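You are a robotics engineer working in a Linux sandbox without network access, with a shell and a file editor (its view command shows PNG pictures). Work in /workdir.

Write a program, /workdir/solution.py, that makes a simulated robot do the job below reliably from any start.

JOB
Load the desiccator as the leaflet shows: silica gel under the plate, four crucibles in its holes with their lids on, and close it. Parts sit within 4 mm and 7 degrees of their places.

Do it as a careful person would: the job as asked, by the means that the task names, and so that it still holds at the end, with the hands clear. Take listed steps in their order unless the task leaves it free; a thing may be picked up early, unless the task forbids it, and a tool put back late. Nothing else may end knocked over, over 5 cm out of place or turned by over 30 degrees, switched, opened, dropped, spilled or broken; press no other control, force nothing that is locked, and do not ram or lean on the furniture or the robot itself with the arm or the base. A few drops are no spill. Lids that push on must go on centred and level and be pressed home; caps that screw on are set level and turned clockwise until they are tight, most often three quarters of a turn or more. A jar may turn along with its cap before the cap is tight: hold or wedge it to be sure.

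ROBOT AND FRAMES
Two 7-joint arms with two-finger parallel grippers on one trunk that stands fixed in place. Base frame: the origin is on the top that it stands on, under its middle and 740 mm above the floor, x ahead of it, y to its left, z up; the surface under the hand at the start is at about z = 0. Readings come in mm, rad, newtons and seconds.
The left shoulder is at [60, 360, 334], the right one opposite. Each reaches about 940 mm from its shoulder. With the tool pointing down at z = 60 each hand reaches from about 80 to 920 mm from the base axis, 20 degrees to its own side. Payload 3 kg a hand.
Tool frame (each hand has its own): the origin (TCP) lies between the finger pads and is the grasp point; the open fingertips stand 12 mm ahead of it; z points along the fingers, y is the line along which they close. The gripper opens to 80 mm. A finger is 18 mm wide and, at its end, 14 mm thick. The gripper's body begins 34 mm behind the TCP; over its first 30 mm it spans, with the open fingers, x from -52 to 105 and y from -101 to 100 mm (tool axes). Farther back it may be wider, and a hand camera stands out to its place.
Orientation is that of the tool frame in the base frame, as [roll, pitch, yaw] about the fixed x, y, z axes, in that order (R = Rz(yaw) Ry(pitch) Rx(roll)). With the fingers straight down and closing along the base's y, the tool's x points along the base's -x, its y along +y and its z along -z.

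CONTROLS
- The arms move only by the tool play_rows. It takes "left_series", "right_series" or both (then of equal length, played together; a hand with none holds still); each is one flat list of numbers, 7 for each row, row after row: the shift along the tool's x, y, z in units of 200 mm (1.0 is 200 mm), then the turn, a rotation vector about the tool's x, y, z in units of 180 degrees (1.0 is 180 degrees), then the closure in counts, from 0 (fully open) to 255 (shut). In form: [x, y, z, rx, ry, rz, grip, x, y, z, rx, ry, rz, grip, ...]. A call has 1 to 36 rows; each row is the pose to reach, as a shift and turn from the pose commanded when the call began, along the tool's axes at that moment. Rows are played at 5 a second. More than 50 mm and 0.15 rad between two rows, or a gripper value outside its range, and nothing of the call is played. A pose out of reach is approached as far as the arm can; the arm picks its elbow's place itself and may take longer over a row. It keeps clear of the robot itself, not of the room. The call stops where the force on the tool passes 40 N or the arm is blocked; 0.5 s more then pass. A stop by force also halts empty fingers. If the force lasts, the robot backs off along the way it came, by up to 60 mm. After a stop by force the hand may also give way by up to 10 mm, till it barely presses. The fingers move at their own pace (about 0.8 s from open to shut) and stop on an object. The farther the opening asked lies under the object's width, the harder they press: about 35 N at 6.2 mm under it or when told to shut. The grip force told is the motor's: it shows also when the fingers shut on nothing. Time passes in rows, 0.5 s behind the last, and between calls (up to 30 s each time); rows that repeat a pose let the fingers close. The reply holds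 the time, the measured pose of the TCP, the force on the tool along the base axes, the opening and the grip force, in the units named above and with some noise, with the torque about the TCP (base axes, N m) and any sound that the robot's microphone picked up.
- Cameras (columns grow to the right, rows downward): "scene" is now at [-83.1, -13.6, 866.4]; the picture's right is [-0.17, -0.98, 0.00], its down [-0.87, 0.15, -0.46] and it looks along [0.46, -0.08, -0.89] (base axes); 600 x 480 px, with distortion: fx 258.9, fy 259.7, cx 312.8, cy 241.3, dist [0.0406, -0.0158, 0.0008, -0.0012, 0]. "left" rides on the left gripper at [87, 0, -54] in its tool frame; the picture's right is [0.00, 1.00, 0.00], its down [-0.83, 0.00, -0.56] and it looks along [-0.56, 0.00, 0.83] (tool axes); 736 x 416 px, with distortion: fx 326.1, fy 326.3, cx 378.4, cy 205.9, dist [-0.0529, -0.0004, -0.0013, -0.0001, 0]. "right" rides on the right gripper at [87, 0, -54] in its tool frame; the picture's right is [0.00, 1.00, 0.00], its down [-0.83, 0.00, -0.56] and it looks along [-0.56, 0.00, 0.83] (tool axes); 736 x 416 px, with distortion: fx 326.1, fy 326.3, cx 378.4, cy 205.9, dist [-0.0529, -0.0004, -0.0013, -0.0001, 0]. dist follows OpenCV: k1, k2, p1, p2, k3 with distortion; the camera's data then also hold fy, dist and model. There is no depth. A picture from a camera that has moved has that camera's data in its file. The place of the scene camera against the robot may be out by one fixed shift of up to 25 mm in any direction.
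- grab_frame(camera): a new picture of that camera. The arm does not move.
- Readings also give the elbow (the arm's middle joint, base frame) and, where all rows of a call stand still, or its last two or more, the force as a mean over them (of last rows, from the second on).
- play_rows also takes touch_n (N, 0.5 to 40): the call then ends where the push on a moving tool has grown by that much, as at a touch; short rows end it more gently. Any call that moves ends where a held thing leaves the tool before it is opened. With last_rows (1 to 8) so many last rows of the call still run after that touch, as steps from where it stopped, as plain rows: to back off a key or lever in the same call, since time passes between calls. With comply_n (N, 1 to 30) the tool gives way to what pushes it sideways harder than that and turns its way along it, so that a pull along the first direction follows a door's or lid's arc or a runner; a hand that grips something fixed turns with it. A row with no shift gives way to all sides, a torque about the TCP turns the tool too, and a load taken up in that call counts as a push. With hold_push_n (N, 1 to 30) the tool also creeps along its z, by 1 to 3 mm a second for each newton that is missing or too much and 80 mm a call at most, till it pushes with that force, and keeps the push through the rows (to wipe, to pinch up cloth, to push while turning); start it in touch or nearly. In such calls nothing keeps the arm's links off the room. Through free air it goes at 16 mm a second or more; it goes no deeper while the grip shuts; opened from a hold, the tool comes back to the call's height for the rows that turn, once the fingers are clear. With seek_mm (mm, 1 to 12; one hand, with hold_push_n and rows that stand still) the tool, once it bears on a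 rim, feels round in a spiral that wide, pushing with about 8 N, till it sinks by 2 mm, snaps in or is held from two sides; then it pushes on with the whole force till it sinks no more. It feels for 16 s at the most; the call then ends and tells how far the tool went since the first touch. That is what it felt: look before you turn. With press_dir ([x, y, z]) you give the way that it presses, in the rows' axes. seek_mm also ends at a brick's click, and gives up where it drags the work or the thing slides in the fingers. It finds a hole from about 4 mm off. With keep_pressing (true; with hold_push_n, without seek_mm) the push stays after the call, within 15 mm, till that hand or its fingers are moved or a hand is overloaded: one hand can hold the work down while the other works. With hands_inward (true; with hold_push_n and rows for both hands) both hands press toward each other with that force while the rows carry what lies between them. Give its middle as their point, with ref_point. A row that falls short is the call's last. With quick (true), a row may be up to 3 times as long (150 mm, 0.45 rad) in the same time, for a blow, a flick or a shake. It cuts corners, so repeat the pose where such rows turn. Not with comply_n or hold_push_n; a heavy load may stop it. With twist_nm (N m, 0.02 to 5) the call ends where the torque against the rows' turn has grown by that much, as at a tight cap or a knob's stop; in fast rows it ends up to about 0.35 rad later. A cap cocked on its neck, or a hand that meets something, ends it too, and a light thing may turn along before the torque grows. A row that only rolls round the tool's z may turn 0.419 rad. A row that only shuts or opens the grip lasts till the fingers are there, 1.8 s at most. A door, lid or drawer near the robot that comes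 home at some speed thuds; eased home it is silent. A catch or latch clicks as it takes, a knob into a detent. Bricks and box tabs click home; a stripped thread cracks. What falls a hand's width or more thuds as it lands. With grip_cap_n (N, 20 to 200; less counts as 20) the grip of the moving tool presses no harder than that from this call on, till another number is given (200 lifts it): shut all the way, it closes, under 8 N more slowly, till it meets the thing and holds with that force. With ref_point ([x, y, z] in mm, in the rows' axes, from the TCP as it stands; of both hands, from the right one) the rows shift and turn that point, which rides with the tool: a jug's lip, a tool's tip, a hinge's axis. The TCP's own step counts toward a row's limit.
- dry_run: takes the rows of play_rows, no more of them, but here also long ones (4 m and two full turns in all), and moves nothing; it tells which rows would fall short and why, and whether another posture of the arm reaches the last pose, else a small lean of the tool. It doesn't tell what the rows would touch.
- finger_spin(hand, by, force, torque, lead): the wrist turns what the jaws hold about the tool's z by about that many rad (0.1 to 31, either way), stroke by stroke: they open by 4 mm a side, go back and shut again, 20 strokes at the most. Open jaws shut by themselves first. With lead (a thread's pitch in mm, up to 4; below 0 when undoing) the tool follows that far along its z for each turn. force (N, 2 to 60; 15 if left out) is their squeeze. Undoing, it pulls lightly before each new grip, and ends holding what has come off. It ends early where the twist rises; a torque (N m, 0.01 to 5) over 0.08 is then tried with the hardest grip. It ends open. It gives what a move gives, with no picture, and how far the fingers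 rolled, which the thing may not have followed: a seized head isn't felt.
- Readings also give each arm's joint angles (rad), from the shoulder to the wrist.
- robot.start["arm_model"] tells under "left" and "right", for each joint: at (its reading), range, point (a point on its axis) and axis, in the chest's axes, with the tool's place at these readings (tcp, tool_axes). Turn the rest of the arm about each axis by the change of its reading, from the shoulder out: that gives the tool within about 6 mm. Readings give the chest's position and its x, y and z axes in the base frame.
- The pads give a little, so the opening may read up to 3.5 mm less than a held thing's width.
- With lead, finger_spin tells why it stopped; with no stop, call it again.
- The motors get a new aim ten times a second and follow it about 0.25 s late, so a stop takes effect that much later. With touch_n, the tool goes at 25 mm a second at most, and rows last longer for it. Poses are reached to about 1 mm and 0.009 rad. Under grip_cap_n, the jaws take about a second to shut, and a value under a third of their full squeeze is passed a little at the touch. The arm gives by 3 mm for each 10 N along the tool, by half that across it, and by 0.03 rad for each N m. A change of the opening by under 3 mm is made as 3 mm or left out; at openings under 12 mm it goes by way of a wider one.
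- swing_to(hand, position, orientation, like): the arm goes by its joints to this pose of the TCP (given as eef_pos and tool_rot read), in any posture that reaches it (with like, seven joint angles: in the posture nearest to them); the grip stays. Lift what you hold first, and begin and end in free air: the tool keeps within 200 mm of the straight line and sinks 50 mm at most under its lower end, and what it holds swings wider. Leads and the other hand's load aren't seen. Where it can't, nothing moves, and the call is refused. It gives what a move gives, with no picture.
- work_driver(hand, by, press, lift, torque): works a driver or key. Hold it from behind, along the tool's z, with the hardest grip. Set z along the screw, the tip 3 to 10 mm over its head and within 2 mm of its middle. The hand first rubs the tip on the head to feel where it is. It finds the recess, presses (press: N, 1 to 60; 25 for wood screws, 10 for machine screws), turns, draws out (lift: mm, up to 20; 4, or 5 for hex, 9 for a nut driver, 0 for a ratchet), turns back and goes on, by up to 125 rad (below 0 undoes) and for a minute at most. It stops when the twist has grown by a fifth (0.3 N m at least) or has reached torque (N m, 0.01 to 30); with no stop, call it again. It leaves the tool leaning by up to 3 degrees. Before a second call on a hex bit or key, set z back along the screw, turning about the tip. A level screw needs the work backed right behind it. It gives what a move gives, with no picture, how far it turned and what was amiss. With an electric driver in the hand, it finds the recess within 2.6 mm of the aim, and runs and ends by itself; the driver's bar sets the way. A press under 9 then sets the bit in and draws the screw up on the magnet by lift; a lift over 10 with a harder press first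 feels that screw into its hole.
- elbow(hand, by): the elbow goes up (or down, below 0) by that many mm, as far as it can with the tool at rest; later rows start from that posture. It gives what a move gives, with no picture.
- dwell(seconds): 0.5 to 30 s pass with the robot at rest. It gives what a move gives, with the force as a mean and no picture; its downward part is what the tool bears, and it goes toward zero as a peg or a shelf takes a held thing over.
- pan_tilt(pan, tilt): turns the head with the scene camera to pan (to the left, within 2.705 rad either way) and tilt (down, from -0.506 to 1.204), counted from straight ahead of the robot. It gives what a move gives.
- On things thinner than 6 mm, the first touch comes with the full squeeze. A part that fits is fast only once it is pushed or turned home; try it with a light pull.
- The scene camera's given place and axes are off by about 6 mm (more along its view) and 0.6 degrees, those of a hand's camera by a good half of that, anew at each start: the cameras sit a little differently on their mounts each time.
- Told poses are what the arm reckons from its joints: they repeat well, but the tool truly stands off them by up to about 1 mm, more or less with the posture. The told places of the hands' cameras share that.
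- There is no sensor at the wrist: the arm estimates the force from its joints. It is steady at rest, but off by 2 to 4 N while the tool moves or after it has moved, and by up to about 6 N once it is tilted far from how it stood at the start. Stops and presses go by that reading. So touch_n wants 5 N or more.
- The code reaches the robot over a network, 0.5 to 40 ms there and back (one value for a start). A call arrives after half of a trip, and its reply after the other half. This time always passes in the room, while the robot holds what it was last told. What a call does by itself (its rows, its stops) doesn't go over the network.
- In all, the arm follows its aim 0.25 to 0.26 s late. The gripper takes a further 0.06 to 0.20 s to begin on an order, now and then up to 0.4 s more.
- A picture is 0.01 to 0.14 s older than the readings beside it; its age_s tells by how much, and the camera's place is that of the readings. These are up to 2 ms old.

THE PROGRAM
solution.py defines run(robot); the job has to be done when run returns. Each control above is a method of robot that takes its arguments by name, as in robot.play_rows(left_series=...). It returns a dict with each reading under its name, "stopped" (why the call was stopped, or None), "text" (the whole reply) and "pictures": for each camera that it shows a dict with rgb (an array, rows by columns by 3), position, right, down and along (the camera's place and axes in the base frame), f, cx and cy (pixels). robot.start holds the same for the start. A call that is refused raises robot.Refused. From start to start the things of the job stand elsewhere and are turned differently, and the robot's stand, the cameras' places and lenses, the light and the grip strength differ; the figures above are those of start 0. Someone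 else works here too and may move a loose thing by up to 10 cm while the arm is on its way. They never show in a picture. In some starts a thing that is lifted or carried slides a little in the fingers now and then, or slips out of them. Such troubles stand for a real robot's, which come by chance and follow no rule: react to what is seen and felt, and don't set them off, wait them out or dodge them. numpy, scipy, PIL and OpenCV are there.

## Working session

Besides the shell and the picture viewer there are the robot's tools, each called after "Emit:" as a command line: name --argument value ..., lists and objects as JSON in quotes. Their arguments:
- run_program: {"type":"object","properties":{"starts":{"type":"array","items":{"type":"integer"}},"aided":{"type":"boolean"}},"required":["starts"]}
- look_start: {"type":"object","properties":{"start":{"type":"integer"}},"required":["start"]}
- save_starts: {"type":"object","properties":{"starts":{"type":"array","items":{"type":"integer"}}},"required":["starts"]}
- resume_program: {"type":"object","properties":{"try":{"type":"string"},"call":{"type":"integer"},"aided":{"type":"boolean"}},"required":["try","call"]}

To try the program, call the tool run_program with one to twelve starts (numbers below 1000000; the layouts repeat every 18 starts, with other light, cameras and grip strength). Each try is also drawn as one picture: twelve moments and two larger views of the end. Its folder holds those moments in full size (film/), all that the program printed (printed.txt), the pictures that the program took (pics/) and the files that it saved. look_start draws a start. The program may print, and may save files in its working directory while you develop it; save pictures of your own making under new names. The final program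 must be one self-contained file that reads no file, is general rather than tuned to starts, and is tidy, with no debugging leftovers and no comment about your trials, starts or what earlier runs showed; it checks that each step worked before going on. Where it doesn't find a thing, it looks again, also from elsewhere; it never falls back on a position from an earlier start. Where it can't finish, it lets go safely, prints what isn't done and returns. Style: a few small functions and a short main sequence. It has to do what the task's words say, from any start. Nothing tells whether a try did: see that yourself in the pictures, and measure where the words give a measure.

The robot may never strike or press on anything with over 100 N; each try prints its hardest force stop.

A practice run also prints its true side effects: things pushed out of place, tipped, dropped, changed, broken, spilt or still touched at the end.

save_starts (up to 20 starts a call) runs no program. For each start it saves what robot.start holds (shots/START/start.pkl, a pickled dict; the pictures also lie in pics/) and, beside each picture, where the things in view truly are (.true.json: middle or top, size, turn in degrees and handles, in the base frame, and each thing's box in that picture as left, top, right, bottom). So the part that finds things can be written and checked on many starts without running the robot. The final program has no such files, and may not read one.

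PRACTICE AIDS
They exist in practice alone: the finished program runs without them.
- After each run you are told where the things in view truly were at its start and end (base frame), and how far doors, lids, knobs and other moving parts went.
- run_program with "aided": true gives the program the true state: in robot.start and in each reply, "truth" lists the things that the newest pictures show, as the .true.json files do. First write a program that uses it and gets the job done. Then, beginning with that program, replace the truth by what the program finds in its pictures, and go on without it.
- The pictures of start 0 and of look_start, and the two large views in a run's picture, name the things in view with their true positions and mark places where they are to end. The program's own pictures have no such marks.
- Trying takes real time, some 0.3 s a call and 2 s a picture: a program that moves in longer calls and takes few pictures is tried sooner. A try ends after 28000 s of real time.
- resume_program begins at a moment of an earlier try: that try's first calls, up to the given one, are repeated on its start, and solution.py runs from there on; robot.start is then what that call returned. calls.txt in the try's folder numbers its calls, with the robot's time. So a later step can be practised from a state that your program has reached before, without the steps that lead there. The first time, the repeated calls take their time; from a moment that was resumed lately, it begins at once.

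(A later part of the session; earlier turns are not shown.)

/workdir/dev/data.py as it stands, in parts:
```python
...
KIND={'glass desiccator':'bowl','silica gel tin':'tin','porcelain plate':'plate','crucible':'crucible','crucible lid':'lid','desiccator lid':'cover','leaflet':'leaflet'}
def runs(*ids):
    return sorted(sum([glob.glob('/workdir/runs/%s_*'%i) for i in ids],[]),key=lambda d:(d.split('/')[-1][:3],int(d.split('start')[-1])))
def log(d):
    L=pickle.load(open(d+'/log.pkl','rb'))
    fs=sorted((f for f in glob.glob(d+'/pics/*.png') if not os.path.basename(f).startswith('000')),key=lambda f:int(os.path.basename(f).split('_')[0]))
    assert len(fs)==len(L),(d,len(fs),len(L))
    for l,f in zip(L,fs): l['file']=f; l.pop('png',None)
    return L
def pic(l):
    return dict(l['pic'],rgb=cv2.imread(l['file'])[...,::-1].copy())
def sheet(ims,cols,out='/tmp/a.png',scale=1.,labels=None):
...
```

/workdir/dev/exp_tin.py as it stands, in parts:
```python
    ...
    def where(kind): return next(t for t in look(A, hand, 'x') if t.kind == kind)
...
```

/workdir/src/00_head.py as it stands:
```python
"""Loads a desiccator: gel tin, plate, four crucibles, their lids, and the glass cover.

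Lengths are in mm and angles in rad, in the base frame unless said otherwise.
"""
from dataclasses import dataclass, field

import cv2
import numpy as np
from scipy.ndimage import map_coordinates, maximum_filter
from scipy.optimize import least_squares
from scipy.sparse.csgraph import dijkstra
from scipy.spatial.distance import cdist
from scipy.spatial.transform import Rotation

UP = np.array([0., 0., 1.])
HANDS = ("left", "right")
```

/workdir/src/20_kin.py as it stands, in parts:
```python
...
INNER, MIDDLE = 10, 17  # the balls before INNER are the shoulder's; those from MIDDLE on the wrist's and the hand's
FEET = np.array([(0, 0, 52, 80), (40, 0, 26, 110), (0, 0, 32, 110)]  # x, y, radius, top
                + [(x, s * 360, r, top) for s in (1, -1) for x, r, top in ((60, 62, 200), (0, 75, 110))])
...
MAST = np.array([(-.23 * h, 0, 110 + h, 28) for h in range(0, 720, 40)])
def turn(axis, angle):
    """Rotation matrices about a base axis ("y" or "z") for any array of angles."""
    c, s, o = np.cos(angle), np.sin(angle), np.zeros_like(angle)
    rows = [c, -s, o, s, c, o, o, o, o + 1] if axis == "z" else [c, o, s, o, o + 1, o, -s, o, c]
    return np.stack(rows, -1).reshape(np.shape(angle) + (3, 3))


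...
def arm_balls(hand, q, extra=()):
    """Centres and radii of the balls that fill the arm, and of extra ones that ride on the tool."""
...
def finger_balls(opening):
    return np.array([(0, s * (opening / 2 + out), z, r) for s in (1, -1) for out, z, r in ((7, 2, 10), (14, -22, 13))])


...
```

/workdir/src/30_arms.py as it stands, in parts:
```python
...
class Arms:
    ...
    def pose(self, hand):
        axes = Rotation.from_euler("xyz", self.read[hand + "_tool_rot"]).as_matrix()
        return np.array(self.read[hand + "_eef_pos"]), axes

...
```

```bash
cd /workdir; cat > src/10_parts.py <<'EOF'

# ---------------------------------------------------------------- the parts

def ring(radius, z, side=1, centre=(0, 0), count=48):
    """Points and directions along a circular edge that is brighter inside (side 1) or outside (side -1)."""
    angle = np.linspace(0, 2 * np.pi, count, endpoint=False)
    out = np.c_[np.cos(angle), np.sin(angle), 0 * angle]
    return np.c_[radius * out + [*centre, z], side * np.cross(UP, out)]


def line(start, end, count):
    """Points and directions along a straight edge that is brighter on its left."""
    way = np.subtract(end, start)
    return np.c_[np.linspace(start, end, count), np.tile(way / np.linalg.norm(way), (count, 1))]


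@dataclass(frozen=True)
class Part:
    radius: float
    height: float
    edges: list  # what shows of it; the first is the one to search for
    discs: list  # what it hides: outer radius, height, inner radius
    width: float = 0.  # between the fingers
    hold_z: float = 0.  # where the middle of the pads goes, above its foot
    floor_z: float = 0.  # the lowest that a fingertip may go
    seat_z: float = 0.  # height of its foot in the desiccator


HOLES = 47. * np.array([(1, 0, 0), (0, 1, 0), (-1, 0, 0), (0, -1, 0)])
CARD_HALF, CARD_DEPTH, CARD_TOP = 210., 193., np.array([137., 265.])  # its top edge: how far back, how high
PARTS = {
    "leaflet": Part(0, 0, [line((0, CARD_HALF, 0), (0, -CARD_HALF, 0), 40),
                           line((0, -CARD_HALF, 0), (68, -CARD_HALF, 132), 20),
                           line((68, CARD_HALF, 132), (0, CARD_HALF, 0), 20)], []),
    "bowl": Part(93, 92, [np.r_[ring(93, 92, count=96), ring(76, 92, -1)]], [(94, 92, 75)]),
    "cover": Part(92, 75, [ring(92, 5, count=96), ring(17, 75)], [(18, 74, 0), (18, 62, 0)],
                  width=33.7, hold_z=67, floor_z=57, seat_z=92),
    "plate": Part(74, 47, [ring(74, 6.5, count=96)] + [ring(14.6, 6.5, -1, hole[:2], 24) for hole in HOLES],
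                  [(75, 6.5, 0), (10, 32, 0), (10, 39, 0), (10, 47, 0)], width=17.6, hold_z=39, floor_z=20, seat_z=42),
    "tin": Part(29, 23, [ring(29, 23)], [(30, z, 0) for z in (0, 12, 23)],
                width=57.5, hold_z=19, floor_z=5, seat_z=6),
    "crucible": Part(19.5, 37, [np.r_[ring(19.5, 37), ring(17.7, 37, -1)]], [(11 + z / 4, z, 0) for z in (1, 13, 25, 37)],
                     width=38.6, hold_z=31.5, floor_z=10, seat_z=32),
    "lid": Part(22, 24, [ring(22, 8)], [(23, 8, 0), (6, 16, 0), (6, 24, 0)],
                width=10.9, hold_z=20.5, floor_z=11.5, seat_z=62.7),
}
STEPS = ["tin", "plate"] + 4 * ["crucible"] + 4 * ["lid"] + ["cover"]


@dataclass(eq=False)
class Thing:
    kind: str
    pose: np.ndarray  # the middle of its underside, its tilt as a turn about x and y, and its yaw

    @property
    def part(self):
        return PARTS[self.kind]

    @property
    def foot(self):
        return self.pose[:3]

    @property
    def axes(self):
        return cv2.Rodrigues(self.pose[3:] * [1, 1, 0])[0] @ turn("z", self.pose[5])


def upright(kind, foot, yaw=0.):
    return Thing(kind, np.r_[foot, 0, 0, yaw].astype(float))


class Stuck(Exception):
    """A step that could not be done."""

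EOF
cat > src/25_vision.py <<'EOF'

# ---------------------------------------------------------------- seeing

TOP_SCALE, TOP_HALF = 240., 380  # a picture redrawn as seen straight down: its focal length and half its width, in px
FAINT = .12  # an edge that just shows, as the slope of the root of brightness per px
ON_BENCH, FIXED = np.array([50, 50, 0, 0, 0, 0]), np.zeros(6)


def card_gaps(points, leaflet):
    """Distance of each point from the leaflet and from the shelf and wall behind it."""
    back, along, up = np.moveaxis((points - leaflet.foot) @ leaflet.axes, -1, 0)
    face = (up * CARD_TOP[0] - back * CARD_TOP[1]) / np.hypot(*CARD_TOP)
    tent = np.maximum.reduce([face, abs(along) - CARD_HALF, back - CARD_DEPTH, up - CARD_TOP[1]])
    return np.minimum.reduce([tent, np.maximum(CARD_DEPTH + 30 - back, up - 220), CARD_DEPTH + 130 - back])


def sample(image, pixels):
    return map_coordinates(image, [pixels[..., 1], pixels[..., 0]], order=1, mode="nearest")


def slopes(image):
    return [cv2.Scharr(image, cv2.CV_32F, *order, scale=1 / 32) for order in ((1, 0), (0, 1))]


class View:
    """A picture of a hand camera. mount is the shift and turn by which the camera sits off its told place."""

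    def __init__(self, picture, mount, balls):
        self.picture, self.mount, self.balls = picture, mount, balls
        self.told = Rotation.from_matrix(np.array([picture[k] for k in ("right", "down", "along")]).T).as_matrix()
        self.rgb = cv2.GaussianBlur(np.float32(picture["rgb"]), (0, 0), .8)
        self.light = np.sqrt(self.rgb[..., 1:].max(2) + 10)
        self.slopes = slopes(self.light)

    @property
    def position(self):
        return self.picture["position"] + self.told @ self.mount[:3]

    def project(self, points):
        """The pixels of points in the base frame; those behind or far beside the camera fall outside the picture."""
        p = self.picture
        x, y, z = np.moveaxis((points - self.position) @ self.told @ cv2.Rodrigues(self.mount[3:])[0], -1, 0)
        z = np.maximum(z, np.hypot(x, y) / 2)
        x, y, (k1, k2, p1, p2, k3) = x / z, y / z, p["dist"]
        r = x * x + y * y
        gain = 1 + r * (k1 + r * (k2 + r * k3)) + 2 * (p1 * y + p2 * x)
        return np.stack([p["f"] * (x * gain + p2 * r) + p["cx"], p["fy"] * (y * gain + p1 * r) + p["cy"]], -1)

    def shows(self, points, things):
        """Which points lie in the picture, with neither the robot nor one of the things before them."""
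        eye, pixels = self.position, self.project(points)
        rays, balls = points - eye, self.balls[:, :3] - eye
        shown = ((pixels > 3) & (pixels < np.array(self.light.shape[::-1]) - 4)).all(1)
        shown &= -rays[:, 2] > .45 * np.hypot(*rays[:, :2].T)
        share = (balls @ rays.T / (rays ** 2).sum(1)).clip(0, 1)
        shown &= (np.linalg.norm(share[..., None] * rays - balls[:, None], axis=-1) > self.balls[:, 3:]).all(0)
        for thing in things:
            if thing.kind == "leaflet":
                shown &= card_gaps(eye + np.linspace(.2, 1, 30)[:, None, None] * rays, thing).min(0) > 0
            for outer, z, inner in thing.part.discs:
                centre = thing.foot + z * thing.axes[:, 2] - eye
                share = centre @ thing.axes[:, 2] / (rays @ thing.axes[:, 2])
                apart = np.linalg.norm(share[:, None] * rays - centre, axis=1)
                shown &= (apart > outer) | (apart < inner) | (share < 0) | (share > .99)
        return shown

    def snap(self, thing, reach, things):
        """Searches across the thing's edges. Gives the edge points that show, and for each
        the pixel at which it was found, the direction across it, its slope and how far off it lay."""
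        edges, axes = np.vstack(thing.part.edges), thing.axes
        points = thing.foot + edges[:, :3] @ axes.T
        shown = self.shows(points, [t for t in things if t is not thing or t.kind != "leaflet"])
        edges, points = edges[shown], points[shown]
        pixels = self.project(points)
        along = self.project(points + .1 * edges[:, 3:] @ axes.T) - pixels
        along /= np.linalg.norm(along, axis=1, keepdims=True)
        across = along[:, ::-1] * [1, -1]
        span = max(2., reach * self.picture["f"] / np.linalg.norm(thing.foot - self.position))
        steps = np.arange(-np.ceil(span) - 1, np.ceil(span) + 1.5, .5)
        slope = np.stack([sample(s, pixels + steps[:, None, None] * across) for s in self.slopes], -1)
        rise = (slope * across).sum(-1)
        clean = rise - abs((slope * along).sum(-1))
        before, here, after = rise[:-4], rise[2:-2], rise[4:]
        peak = (here >= rise[1:-3]) & (here >= rise[3:-1]) & (here > np.maximum(before, after))
        strength = np.where(peak, clean[2:-2], 0).clip(0)
        offset = steps[2:-2, None] + np.where(peak, (after - before) / (4 * here - 2 * before - 2 * after + 1e-9), 0)
        best = (np.tanh(strength / (3 * FAINT)) * np.exp(-(offset / span) ** 2)).argmax(0), np.arange(len(edges))
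        return edges[:, :3], pixels + offset[best][:, None] * across, across, strength[best], offset[best]

    @cached_property
    def top(self):
        """The picture as a camera looking straight down would take it: x to the right, y downward."""
        x, y = np.meshgrid(*2 * [np.arange(-TOP_HALF, TOP_HALF) / TOP_SCALE])
        pixels = self.project(self.position + np.dstack([x, y, -np.ones_like(x)]))
        return cv2.remap(self.light, np.float32(pixels), None, cv2.INTER_LINEAR, borderMode=cv2.BORDER_REPLICATE)

    def from_top(self, pixels, z):
        """The feet of things whose points at that height lie at these pixels of the top picture."""
        xy = self.position[:2] + (pixels - TOP_HALF) * (self.position[2] - z) / TOP_SCALE
        return np.c_[xy, np.zeros(len(xy))]

    def guesses(self, kind, things):
        """Places on the bench at which this picture may show such a part."""
        edges = PARTS[kind].edges[0]
        cells = np.rint(edges[:, :2] * TOP_SCALE / (self.position[2] - edges[0, 2])).astype(int)
        half, slope = abs(cells).max(), slopes(cv2.GaussianBlur(self.top, (0, 0), .7))
        votes = 0
        for part, weights in zip(slope, (-edges[:, 4], edges[:, 3])):
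            kernel = np.zeros((2 * half + 1, 2 * half + 1), np.float32)
            np.add.at(kernel, (cells[:, 1] + half, cells[:, 0] + half), weights / len(edges))
            votes = votes + cv2.filter2D(part / np.sqrt(slope[0] ** 2 + slope[1] ** 2 + 4 * FAINT ** 2), -1, kernel)
        rows, columns = np.nonzero((votes == maximum_filter(votes, half)) & (votes > .2))
        feet = self.from_top(np.c_[columns, rows], edges[0, 2])[np.argsort(-votes[rows, columns])]
        return [upright(kind, foot) for foot in feet[self.shows(feet + edges[0, 2] * UP, things)]]


def fit(views, things, unknowns, scene, reaches=(5, 2.5, 1.2)):
    """Lays the things' edges on those in the views. unknowns pairs each pose or mount that may change,
    which it does in place, with the spread of each of its numbers."""
    values, spreads = (np.array([pair[i] for pair in unknowns], float) for i in (0, 1))
    loose, steps = spreads > 0, np.zeros(np.count_nonzero(spreads))

    def misses(steps, marks):
        changed = values.copy()
        changed[loose] += steps * spreads[loose]
        for (vector, _), value in zip(unknowns, changed):
            vector[:] = value
        return np.concatenate([steps] + [
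            np.arcsinh(2 * ((view.project(thing.foot + local @ thing.axes.T) - found) * across).sum(1))
            * np.tanh(strength / (2 * FAINT)) / 2 for view, thing, local, found, across, strength, _ in marks])

    for reach in reaches:
        marks = [(view, thing, *view.snap(thing, reach, scene)) for view in views for thing in things]
        marks = [mark for mark in marks if len(mark[2]) > 5]
        steps = least_squares(misses, steps, args=(marks,), x_scale="jac", max_nfev=8).x
        misses(steps, [])


def match(views, thing, scene, faint=FAINT):
    """The share of the thing's visible edges that lie where they should, and how many outlines of it are visible."""
    strength, offset = np.concatenate([view.snap(thing, 1, scene)[3:] for view in views], axis=1)
    hits = np.tanh(strength / faint) * np.exp(-(offset / 1.5) ** 4)
    return hits.sum() / max(len(hits), 12), len(hits) / sum(map(len, thing.part.edges))

EOF
sed -i 's/^from dataclasses import dataclass, field/from dataclasses import dataclass\nfrom functools import cached_property/' src/00_head.py
cat > dev/vis.py <<'EOF'
import sys,glob; sys.path.insert(0,'/workdir/dev')
import data
from data import runs,log,sheet,KIND
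exec(''.join(open(f).read() for f in sorted(glob.glob('/workdir/src/[012]*.py'))))
np.set_printoptions(precision=2,suppress=True,linewidth=170)
def balls_of(read,hand):
    out=[MAST,[(x,y,z,r) for x,y,r,top in FEET for z in np.arange(top-r*.5,0,-50)]]
    for h in HANDS:
        c,r=arm_balls(h,np.array(read[h+'_joint angles']),[finger_balls(read[h+'_grip_width'])])
        b=np.c_[c,r]
        if h==hand:
            p=np.array(read[h+'_eef_pos']); ax=Rotation.from_euler('xyz',read[h+'_tool_rot']).as_matrix()
            f=finger_balls(read[h+'_grip_width']); b=np.vstack([b[:MIDDLE],np.c_[p+f[:,:3]@ax.T,f[:,3]+2]])
        out.append(b)
    return np.vstack(out)
def view(l,mounts):
    v=View(data.pic(l),mounts[l['hand']],balls_of(l['read'],l['hand'])); v.l=l; return v
def truth(l):
    out=[]
    for t in l['truth']:
        k=KIND.get(t['name'])
        if k=='leaflet':
            a=np.radians(t['yaw']+90); th=upright(k,np.r_[np.array(t['centre'][:2])-96.5*np.array([np.cos(a),np.sin(a)]),0],a)
        elif k:
            f=np.array(t['centre'],float)-PARTS[k].height/2*UP
            if f[2]<2: f[2]=0
            th=upright(k,f,np.radians(t['yaw']+45))
        else: continue
        th.t=t; out.append(th)
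    return out
def copy(t): return Thing(t.kind,t.pose.copy())
def draw(v,things,scene,scale=2,crop=None,reach=1):
    im=cv2.resize(np.ascontiguousarray(v.picture['rgb']),None,fx=scale,fy=scale,interpolation=cv2.INTER_CUBIC)
    for t in things:
        loc,found,_,s,o=v.snap(t,reach,scene)
        for u,si,oi in zip(v.project(t.foot+loc@t.axes.T),s,o):
            cv2.circle(im,tuple(int(x) for x in np.round((u+.5)*scale-.5)),1,(0,255,0) if si>FAINT and abs(oi)<1.2 else (255,0,0),-1)
    if crop: im=im[max(0,crop[1]*scale):crop[3]*scale,max(0,crop[0]*scale):crop[2]*scale]
    return im
MOUNT=np.array([3,3,4,.006,.006,.006])
def calibrated(L):
    mounts={h:np.zeros(6) for h in HANDS}
    V=[view(l,mounts) for l in L[1:13]]
    b=next(copy(t) for l in L[1:13] for t in truth(l) if t.kind=='bowl'); b0=b.pose.copy()
    fit(V,[b],[(b.pose,ON_BENCH)]+[(m,MOUNT) for m in mounts.values()],[],(10,6,3,1.5,1))
    return mounts,V,b,b0
EOF
cat > /tmp/t1.py <<'EOF'
import sys,time; sys.path.insert(0,'/workdir/dev')
from vis import *
for d in runs('011','012','014'):
    L=log(d); t=time.time()
    mounts,V,b,b0=calibrated(L)
    print(d[-11:],(b.pose-b0)[:2],*[np.r_[m[:3],np.degrees(m[3:])] for m in mounts.values()],'%.2f %.1f'%match(V,b,[]),'%.1fs'%(time.time()-t))
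EOF
python /tmp/t1.py
```

```text
/011_start1 [-0.49 -0.06] [-0.96 -3.29  3.14 -0.72  0.13 -0.47] [ 4.56 -2.33 -0.92 -0.11  0.26 -0.1 ] 0.70 9.6 0.8s
/011_start3 [-0.11 -0.18] [-2.54 -1.91  8.77 -0.41  0.39 -0.2 ] [-2.59 -0.18  3.7  -0.03  0.08  0.02] 0.75 8.3 0.8s
/012_start0 [0.67 0.28] [-2.96 -2.47  4.11  0.24  0.22 -0.23] [ 1.    0.43  4.77 -0.06 -0.16 -0.38] 0.59 9.0 0.8s
/012_start2 [-0.47 -1.35] [-1.33 -2.1   4.52  0.17  0.23 -0.07] [ 0.82  1.69  5.34  0.07 -0.07  0.24] 0.79 9.3 0.8s
/012_start4 [-0.4  -1.02] [-0.92 -2.46 -0.11 -0.32  0.38  0.03] [ 2.16 -3.6  -0.27 -0.09 -0.59  0.2 ] 0.72 9.1 0.8s
/012_start5 [-0.7   0.02] [ 3.58  0.7   5.2   0.24 -0.24  0.1 ] [-0.51  1.72  8.51  0.15  0.2  -0.22] 0.73 9.2 0.8s
/012_start6 [ 0.27 -0.49] [-1.69  1.03  0.52 -0.04  0.26  0.15] [ 2.13 -0.1   3.32 -0.39 -0.23 -0.12] 0.75 9.0 0.8s
/012_start7 [0.99 1.36] [-1.8   0.71 -3.78 -0.46  0.54  0.22] [ 2.71  0.45  6.15 -0.12  0.03 -0.24] 0.76 9.8 0.8s
/014_start1 [-0.33  0.1 ] [-0.41 -2.72  3.16 -0.62  0.09 -0.52] [ 4.71 -2.23 -0.91 -0.09  0.24 -0.09] 0.73 9.5 0.8s
/014_start2 [-0.4 -1.4] [-0.93 -2.    4.2   0.21  0.2  -0.07] [ 0.73  1.77  5.17  0.05 -0.07  0.29] 0.77 9.3 0.7s
/014_start3 [-0.27 -0.27] [-3.01 -1.68  8.9  -0.38  0.43 -0.18] [-2.66 -0.03  3.64  0.    0.12 -0.13] 0.75 8.3 0.7s
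/014_start7 [1.09 1.39] [-1.69  0.89 -3.78 -0.45  0.51  0.2 ] [ 2.58  0.51  6.43 -0.11  0.07 -0.17] 0.77 9.8 0.8s
/014_start9 [1.96 0.19] [-3.58  0.45 -0.93 -0.02  0.15 -0.38] [-1.   -3.19 -4.3  -0.35 -0.11 -0.29] 0.58 9.9 0.8s
014_start10 [-1.16 -0.24] [ 0.64  2.29  6.51 -0.03  0.35 -0.04] [-0.67 -0.01  3.23 -0.28  0.15  0.15] 0.69 8.9 0.8s
014_start11 [0.04 0.89] [ 0.2   1.68  5.78  0.33 -0.06  0.34] [ 1.39  1.16  1.27 -0.08  0.14 -0.32] 0.82 9.0 0.8s
014_start12 [0.82 0.52] [-0.42 -0.65  0.18  0.14  0.15  0.12] [ 1.99  1.6  11.45 -0.92  0.24 -0.19] 0.69 8.5 0.7s
014_start13 [ 0.12 -0.4 ] [ 2.54 -1.7  -0.2   0.06  0.06  0.02] [-1.59 -1.68 -1.49 -0.54  0.08 -0.18] 0.69 9.9 0.8s
014_start14 [-0.34  0.54] [-3.75  2.17  2.24 -0.3   0.72  0.23] [ 0.72  2.31  4.57 -0.01  0.06 -0.2 ] 0.79 9.0 0.8s
014_start15 [ 0.13 -0.76] [ 1.05  0.85  4.57 -0.11  0.05  0.13] [ 3.75  0.33  8.17 -0.42  0.38 -0.18] 0.75 8.4 0.7s
014_start16 [-0.3  0.1] [ 1.72  3.27  3.61 -0.38 -0.1   0.35] [-2.08  2.86  4.05 -0.17  0.09 -0.24] 0.74 8.8 0.7s
```

```bash
cd /workdir; cat > /tmp/t2.py <<'EOF'
import sys,time; sys.path.insert(0,'/workdir/dev')
from vis import *
L=log('runs/012_start0')
mounts,V,b,b0=calibrated(L)
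ims=[draw(v,[b],[],2,(180,0,580,260)) for v in (V[6],V[7],V[9],V[10])]
sheet(ims,2,'/tmp/a.png')
for v in V:
    loc,found,_,s,o=v.snap(b,2,[])
    r=np.hypot(*loc[:,:2].T)
    if len(r): print(v.l['tag'],len(r),[ (np.median(o[m]).round(2),o[m].std().round(2),np.median(s[m]).round(2)) for m in (r>80,r<80) if m.any()])
EOF
python /tmp/t2.py | sed 's/np.float[0-9]*//g'
```

```text
survey 26 [((-1.84), (0.37), (1.45)), ((0.09), (0.44), (1.36))]
survey 69 [((-0.31), (0.54), (0.87)), ((-0.51), (0.29), (0.9))]
survey 94 [((-1.2), (0.51), (1.61)), ((-0.3), (0.49), (1.54))]
survey 49 [((-2.0), (0.38), (0.0)), ((0.21), (0.89), (1.47))]
survey 144 [((-1.29), (0.66), (1.53)), ((-0.57), (0.57), (1.27))]
survey 144 [((-1.14), (0.64), (1.76)), ((-0.55), (0.47), (1.52))]
calib 127 [((-0.65), (1.4), (1.82)), ((-0.93), (1.51), (1.63))]
calib 127 [((-0.38), (1.17), (1.59)), ((-1.14), (1.23), (1.56))]
calib 127 [((-1.0), (1.13), (1.75)), ((-1.52), (1.07), (1.56))]
calib 128 [((-1.27), (1.21), (1.91)), ((-1.03), (1.24), (1.65))]
calib 129 [((-1.14), (1.59), (1.78)), ((-1.25), (1.53), (1.64))]
calib 129 [((-0.36), (1.18), (1.67)), ((-0.69), (1.14), (1.63))]
```

View /tmp/a.png

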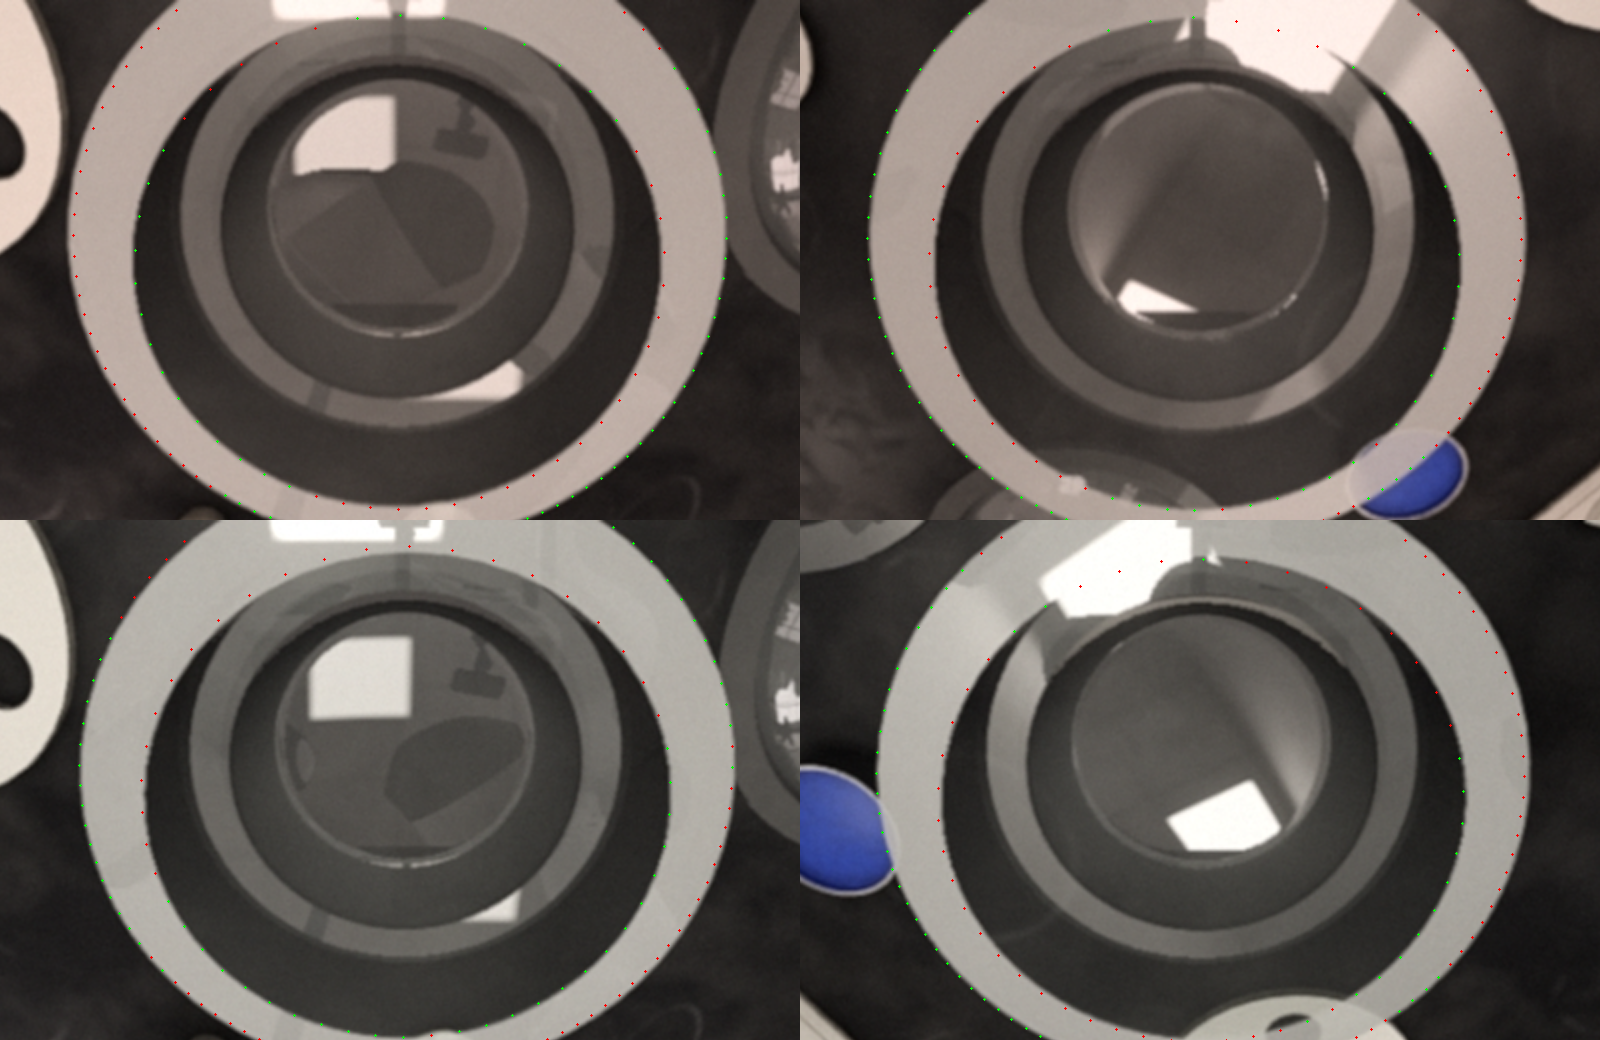

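```bash
cd /workdir; python - <<'EOF'
s=open('src/25_vision.py').read()
s=s.replace("""        self.light = np.sqrt(self.rgb[..., 1:].max(2) + 10)
        self.slopes = slopes(self.light)
""","""        self.light = cv2.GaussianBlur((np.float32(picture["rgb"][..., 1:].max(2)) / 255) ** GAMMA, (0, 0), .8)
        self.slopes, self.sway = slopes(self.light), np.zeros(6)
""")
s=s.replace("""return self.picture["position"] + self.told @ self.mount[:3]""","""return self.picture["position"] + self.told @ (self.mount + self.sway)[:3]""")
s=s.replace("cv2.Rodrigues(self.mount[3:])","cv2.Rodrigues((self.mount + self.sway)[3:])")
s=s.replace("""        clean = rise - abs((slope * along).sum(-1))
""","""        level = sample(self.light, pixels + steps[:, None, None] * across)
        clean = (rise - abs((slope * along).sum(-1))) / (level + .004) ** .75
""")
s=s.replace("""cv2.remap(self.light, np""","""cv2.remap(4 * (self.light + .004) ** .25, np""")
s=s.replace("FAINT = .12","GAMMA = 2.2\nFAINT = .03")
open('src/25_vision.py','w').write(s)
s=open('dev/vis.py').read()
s=s.replace("MOUNT=np","SWAY=np.array([.6,.6,.6,.001,.001,.001])\nMOUNT=np")
s=s.replace("for m in mounts.values()],[],(10,6,3,1.5,1))","for m in mounts.values()]+[(v.sway,SWAY) for v in V],[],(10,5,2,1))")
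open('dev/vis.py','w').write(s)
EOF
cat > /tmp/t2.py <<'EOF'
import sys,time; sys.path.insert(0,'/workdir/dev')
import vis
from vis import *
for g in (1.,1.6,2.2):
  vis.GAMMA=g; R={}; M=[]
  for d in runs('012'):
    L=log(d)
    mounts,V,b,b0=calibrated(L); M+=list(mounts.values())
    for v in V:
        loc,found,_,s,o=v.snap(b,2,[])
        r=np.hypot(*loc[:,:2].T)
        if len(r)>100: R.setdefault(v.l['tag'],[]).append([f(o[m&(s>.1)]) for f in (np.median,np.std) for m in (r>80,r<80)]+[np.median(s)])
  for k in R: print(g,k,np.mean(R[k],0),np.std(R[k],0)[:2])
  print(np.mean(M,0)[:3],np.degrees(np.mean(M,0)[3:]))
EOF
time python /tmp/t2.py
```

```text
1.0 survey [-0.47 -0.33  0.21  0.19  0.28] [0.11 0.16]
1.0 calib [-0.18 -0.9   0.16  0.2   0.31] [0.03 0.2 ]
[ 0.53 -0.13  3.35] [-0.   -0.01 -0.02]
1.6 survey [-0.35 -0.16  0.18  0.15  0.33] [0.07 0.11]
1.6 calib [-0.17 -0.6   0.15  0.17  0.36] [0.02 0.08]
[ 0.57 -0.02  3.19] [ 0.01 -0.02 -0.02]
2.2 survey [-0.24 -0.03  0.17  0.15  0.35] [0.07 0.07]
2.2 calib [-0.14 -0.39  0.15  0.19  0.38] [0.02 0.04]
[0.6  0.03 3.08] [ 0.01 -0.02 -0.02]
real	0m41.955s
user	1m16.870s
sys	0m0.206s
```

```bash
cd /workdir; cat > dev/rings.py <<'EOF'
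import sys,time,pickle; sys.path.insert(0,'/workdir/dev')
import vis
from vis import *
import os
cal={}
R={}
probe={'bowl':[(93,92,1),(75.7,92,-1)],'plate':[(74,6.5,1)],'tin':[(29,23,1)],'crucible':[(19.5,37,1),(17.7,37,-1)],'lid':[(22,8,1),(5.5,24,1)],'cover':[(92,5,1),(17,75,1)]}
for d in runs('012','014'):
    L=log(d)
    mounts,V,b,b0=calibrated(L); cal[d]=mounts
    for l in L[1:]:
        tag=l['tag'].split()
        if tag[0] not in ('survey','calib','high','low','open'): continue
        v=view(l,mounts); T=truth(l); p=np.array(l['read'][l['hand']+'_eef_pos'])
        if v.told[2,2]>-.8 or v.told[2,2]<-.86: continue
        for t in T:
            if t.kind=='leaflet' or t.foot[2]>0 or t.t['tilt']: continue
            if tag[0] in('high','low','open') and np.hypot(*(t.foot-p)[:2])>10: continue
            if tag[0]=='calib' and t.kind!='bowl': continue
            for r,z,s in probe[t.kind]:
                PARTS['x']=Part(r,z,[ring(r,z,s)],[]); x=Thing('x',t.pose.copy())
                if match([v],x,T)[1]<.55: continue
                fit([v],[x],[(x.pose,np.array([20,20,20.,0,0,0]))],T,(2.5,1.5,1))
                q=match([v],x,T)[0]; o=v.snap(x,1,T)[4]
                if q>.6: R.setdefault((t.kind,r,tag[0]),[]).append([*((x.foot-t.foot)@Rotation.from_euler('xyz',l['read'][l['hand']+'_tool_rot']).as_matrix()*[1,1,-1]),v.position[2]-z,q,np.median(abs(o))])
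pickle.dump(cal,open('/tmp/cal.pkl','wb'))
for k in sorted(R):
    a=np.array(R[k]); m=np.median(a,0); print(k,len(a),'med',m,'mad',1.48*np.median(abs(a-m),0)[:3])
EOF
time OMP_NUM_THREADS=1 python dev/rings.py
```

```text
('bowl', 75.7, 'calib') 108 med [  0.18  -0.04   0.11 173.98   0.96   0.07] mad [0.92 1.09 0.29]
('bowl', 75.7, 'survey') 80 med [  1.45  -0.69   1.48 359.18   1.     0.06] mad [1.51 2.33 0.93]
('bowl', 93, 'calib') 108 med [  0.14  -0.02   0.19 173.98   1.     0.07] mad [0.95 1.04 0.31]
('bowl', 93, 'survey') 81 med [  1.6   -0.64   1.78 359.03   0.97   0.07] mad [1.44 2.4  0.81]
('cover', 17, 'high') 1 med [ -1.53  -1.21  -8.76 167.57   1.     0.11] mad [0. 0. 0.]
('cover', 17, 'low') 4 med [-3.    0.3  -8.62 80.98  1.    0.12] mad [0.67 1.34 2.23]
('cover', 17, 'open') 1 med [-3.06 -1.58 -7.   51.94  0.99  0.21] mad [0. 0. 0.]
('cover', 17, 'survey') 12 med [ -2.51  -0.13  -6.34 377.82   0.99   0.19] mad [1.92 1.8  2.83]
('cover', 92, 'high') 9 med [  0.68  -0.82   4.16 236.11   1.     0.07] mad [0.58 1.45 0.66]
('cover', 92, 'low') 9 med [  0.92  -0.7    2.51 151.88   1.     0.09] mad [0.96 1.57 0.52]
('cover', 92, 'open') 9 med [  1.    -0.75   1.9  116.27   0.94   0.11] mad [1.03 1.31 0.6 ]
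('cover', 92, 'survey') 74 med [  2.04  -0.3    7.87 445.88   1.     0.07] mad [2.52 1.72 0.7 ]
('crucible', 17.7, 'high') 60 med [  0.5    0.1    0.3  168.52   0.99   0.12] mad [0.98 0.79 0.93]
('crucible', 17.7, 'low') 61 med [ 1.68  0.05  0.65 80.47  0.95  0.13] mad [0.84 0.96 0.49]
('crucible', 17.7, 'open') 49 med [ 2.03  0.13  0.04 49.77  0.87  0.17] mad [0.7  0.65 0.33]
('crucible', 17.7, 'survey') 6 med [ -3.15  -0.77  -6.03 416.4    0.79   0.22] mad [2.66 2.15 3.79]
('crucible', 19.5, 'high') 64 med [  1.27   0.05   1.81 168.81   1.     0.13] mad [0.84 0.79 0.5 ]
('crucible', 19.5, 'low') 60 med [ 0.61  0.08 -0.3  80.4   0.95  0.19] mad [0.83 0.8  0.35]
('crucible', 19.5, 'open') 42 med [ 0.08  0.55 -1.19 50.01  0.75  0.3 ] mad [1.72 0.91 1.23]
('crucible', 19.5, 'survey') 303 med [ 16.33   1.1   20.66 414.42   0.98   0.25] mad [ 9.66 15.22  4.3 ]
('lid', 5.5, 'high') 34 med [ -0.12   0.08  -2.84 171.01   0.84   0.24] mad [1.44 0.98 3.01]
('lid', 5.5, 'low') 13 med [10.25  0.08  7.47 79.24  0.64  0.54] mad [0.91 0.91 1.69]
('lid', 5.5, 'open') 21 med [ 3.43  0.08 -0.48 50.44  0.77  0.35] mad [4.21 1.18 3.3 ]
('lid', 5.5, 'survey') 160 med [  3.02  -0.36   0.51 427.18   0.73   0.26] mad [2.61 3.44 3.22]
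('lid', 22, 'high') 45 med [ -0.65   0.25  -1.36 187.39   1.     0.06] mad [0.8  1.04 0.34]
('lid', 22, 'low') 29 med [-0.62 -0.11 -1.21 96.98  0.97  0.13] mad [1.5  1.07 0.51]
('lid', 22, 'open') 24 med [ 0.03  0.24 -1.6  66.39  0.87  0.13] mad [1.41 1.26 1.6 ]
('lid', 22, 'survey') 253 med [ -0.05  -0.48  -1.09 442.72   1.     0.06] mad [1.62 1.39 1.3 ]
('plate', 74, 'high') 20 med [ -0.76   0.12  -1.46 206.37   1.     0.08] mad [0.58 0.97 0.34]
('plate', 74, 'low') 11 med [ -0.94   0.33  -0.81 121.85   1.     0.11] mad [0.59 0.6  0.28]
('plate', 74, 'open') 4 med [-0.92  0.13 -0.71 83.52  1.    0.18] mad [0.2  0.35 0.2 ]
('plate', 74, 'survey') 91 med [ -0.66  -0.22  -1.17 444.82   1.     0.05] mad [0.66 0.89 0.8 ]
('tin', 29, 'high') 19 med [ -0.4    0.02   1.29 172.43   1.     0.05] mad [0.51 1.08 0.39]
('tin', 29, 'low') 19 med [-0.94  0.2  -0.03 81.75  1.    0.11] mad [0.44 0.78 0.19]
('tin', 29, 'open') 15 med [-0.86  0.28 -0.12 52.75  1.    0.18] mad [0.33 0.58 0.21]
('tin', 29, 'survey') 63 med [  3.15   0.29  10.   428.42   1.     0.11] mad [4.63 7.24 3.45]
real	1m54.836s
user	1m53.781s
sys	0m0.424s
```

```bash
cd /workdir; cat > /tmp/t3.py <<'EOF'
import sys,time,pickle; sys.path.insert(0,'/workdir/dev')
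from vis import *
ims=[]
for d in ('runs/012_start0','runs/014_start2','runs/014_start9','runs/014_start10'):
    L=log(d); mounts={h:np.zeros(6) for h in HANDS}
    for tag,kind,z in (('high cover','cover',70),('check cover','cover',70),('inspect cover','cover',66),('inspect lid','lid',12),('low lid','lid',12)):
        l=[l for l in L if l['tag']==tag][-1]; v=view(l,mounts)
        p=np.array(l['read'][l['hand']+'_eef_pos'])
        t=min((t for t in truth(l) if t.kind==kind),key=lambda t:np.linalg.norm(t.foot-p))
        u=v.project(t.foot+z*UP).astype(int); h=50 if tag in('high cover','check cover') else 80
        c=cv2.getRectSubPix(np.ascontiguousarray(v.picture['rgb']),(2*h,2*h),(float(u[0]),float(u[1])))
        ims.append(cv2.resize(c,(300,300),interpolation=cv2.INTER_CUBIC))
sheet(ims,5,'/tmp/a.png')
EOF
python /tmp/t3.py
```

```text
(no output)
```

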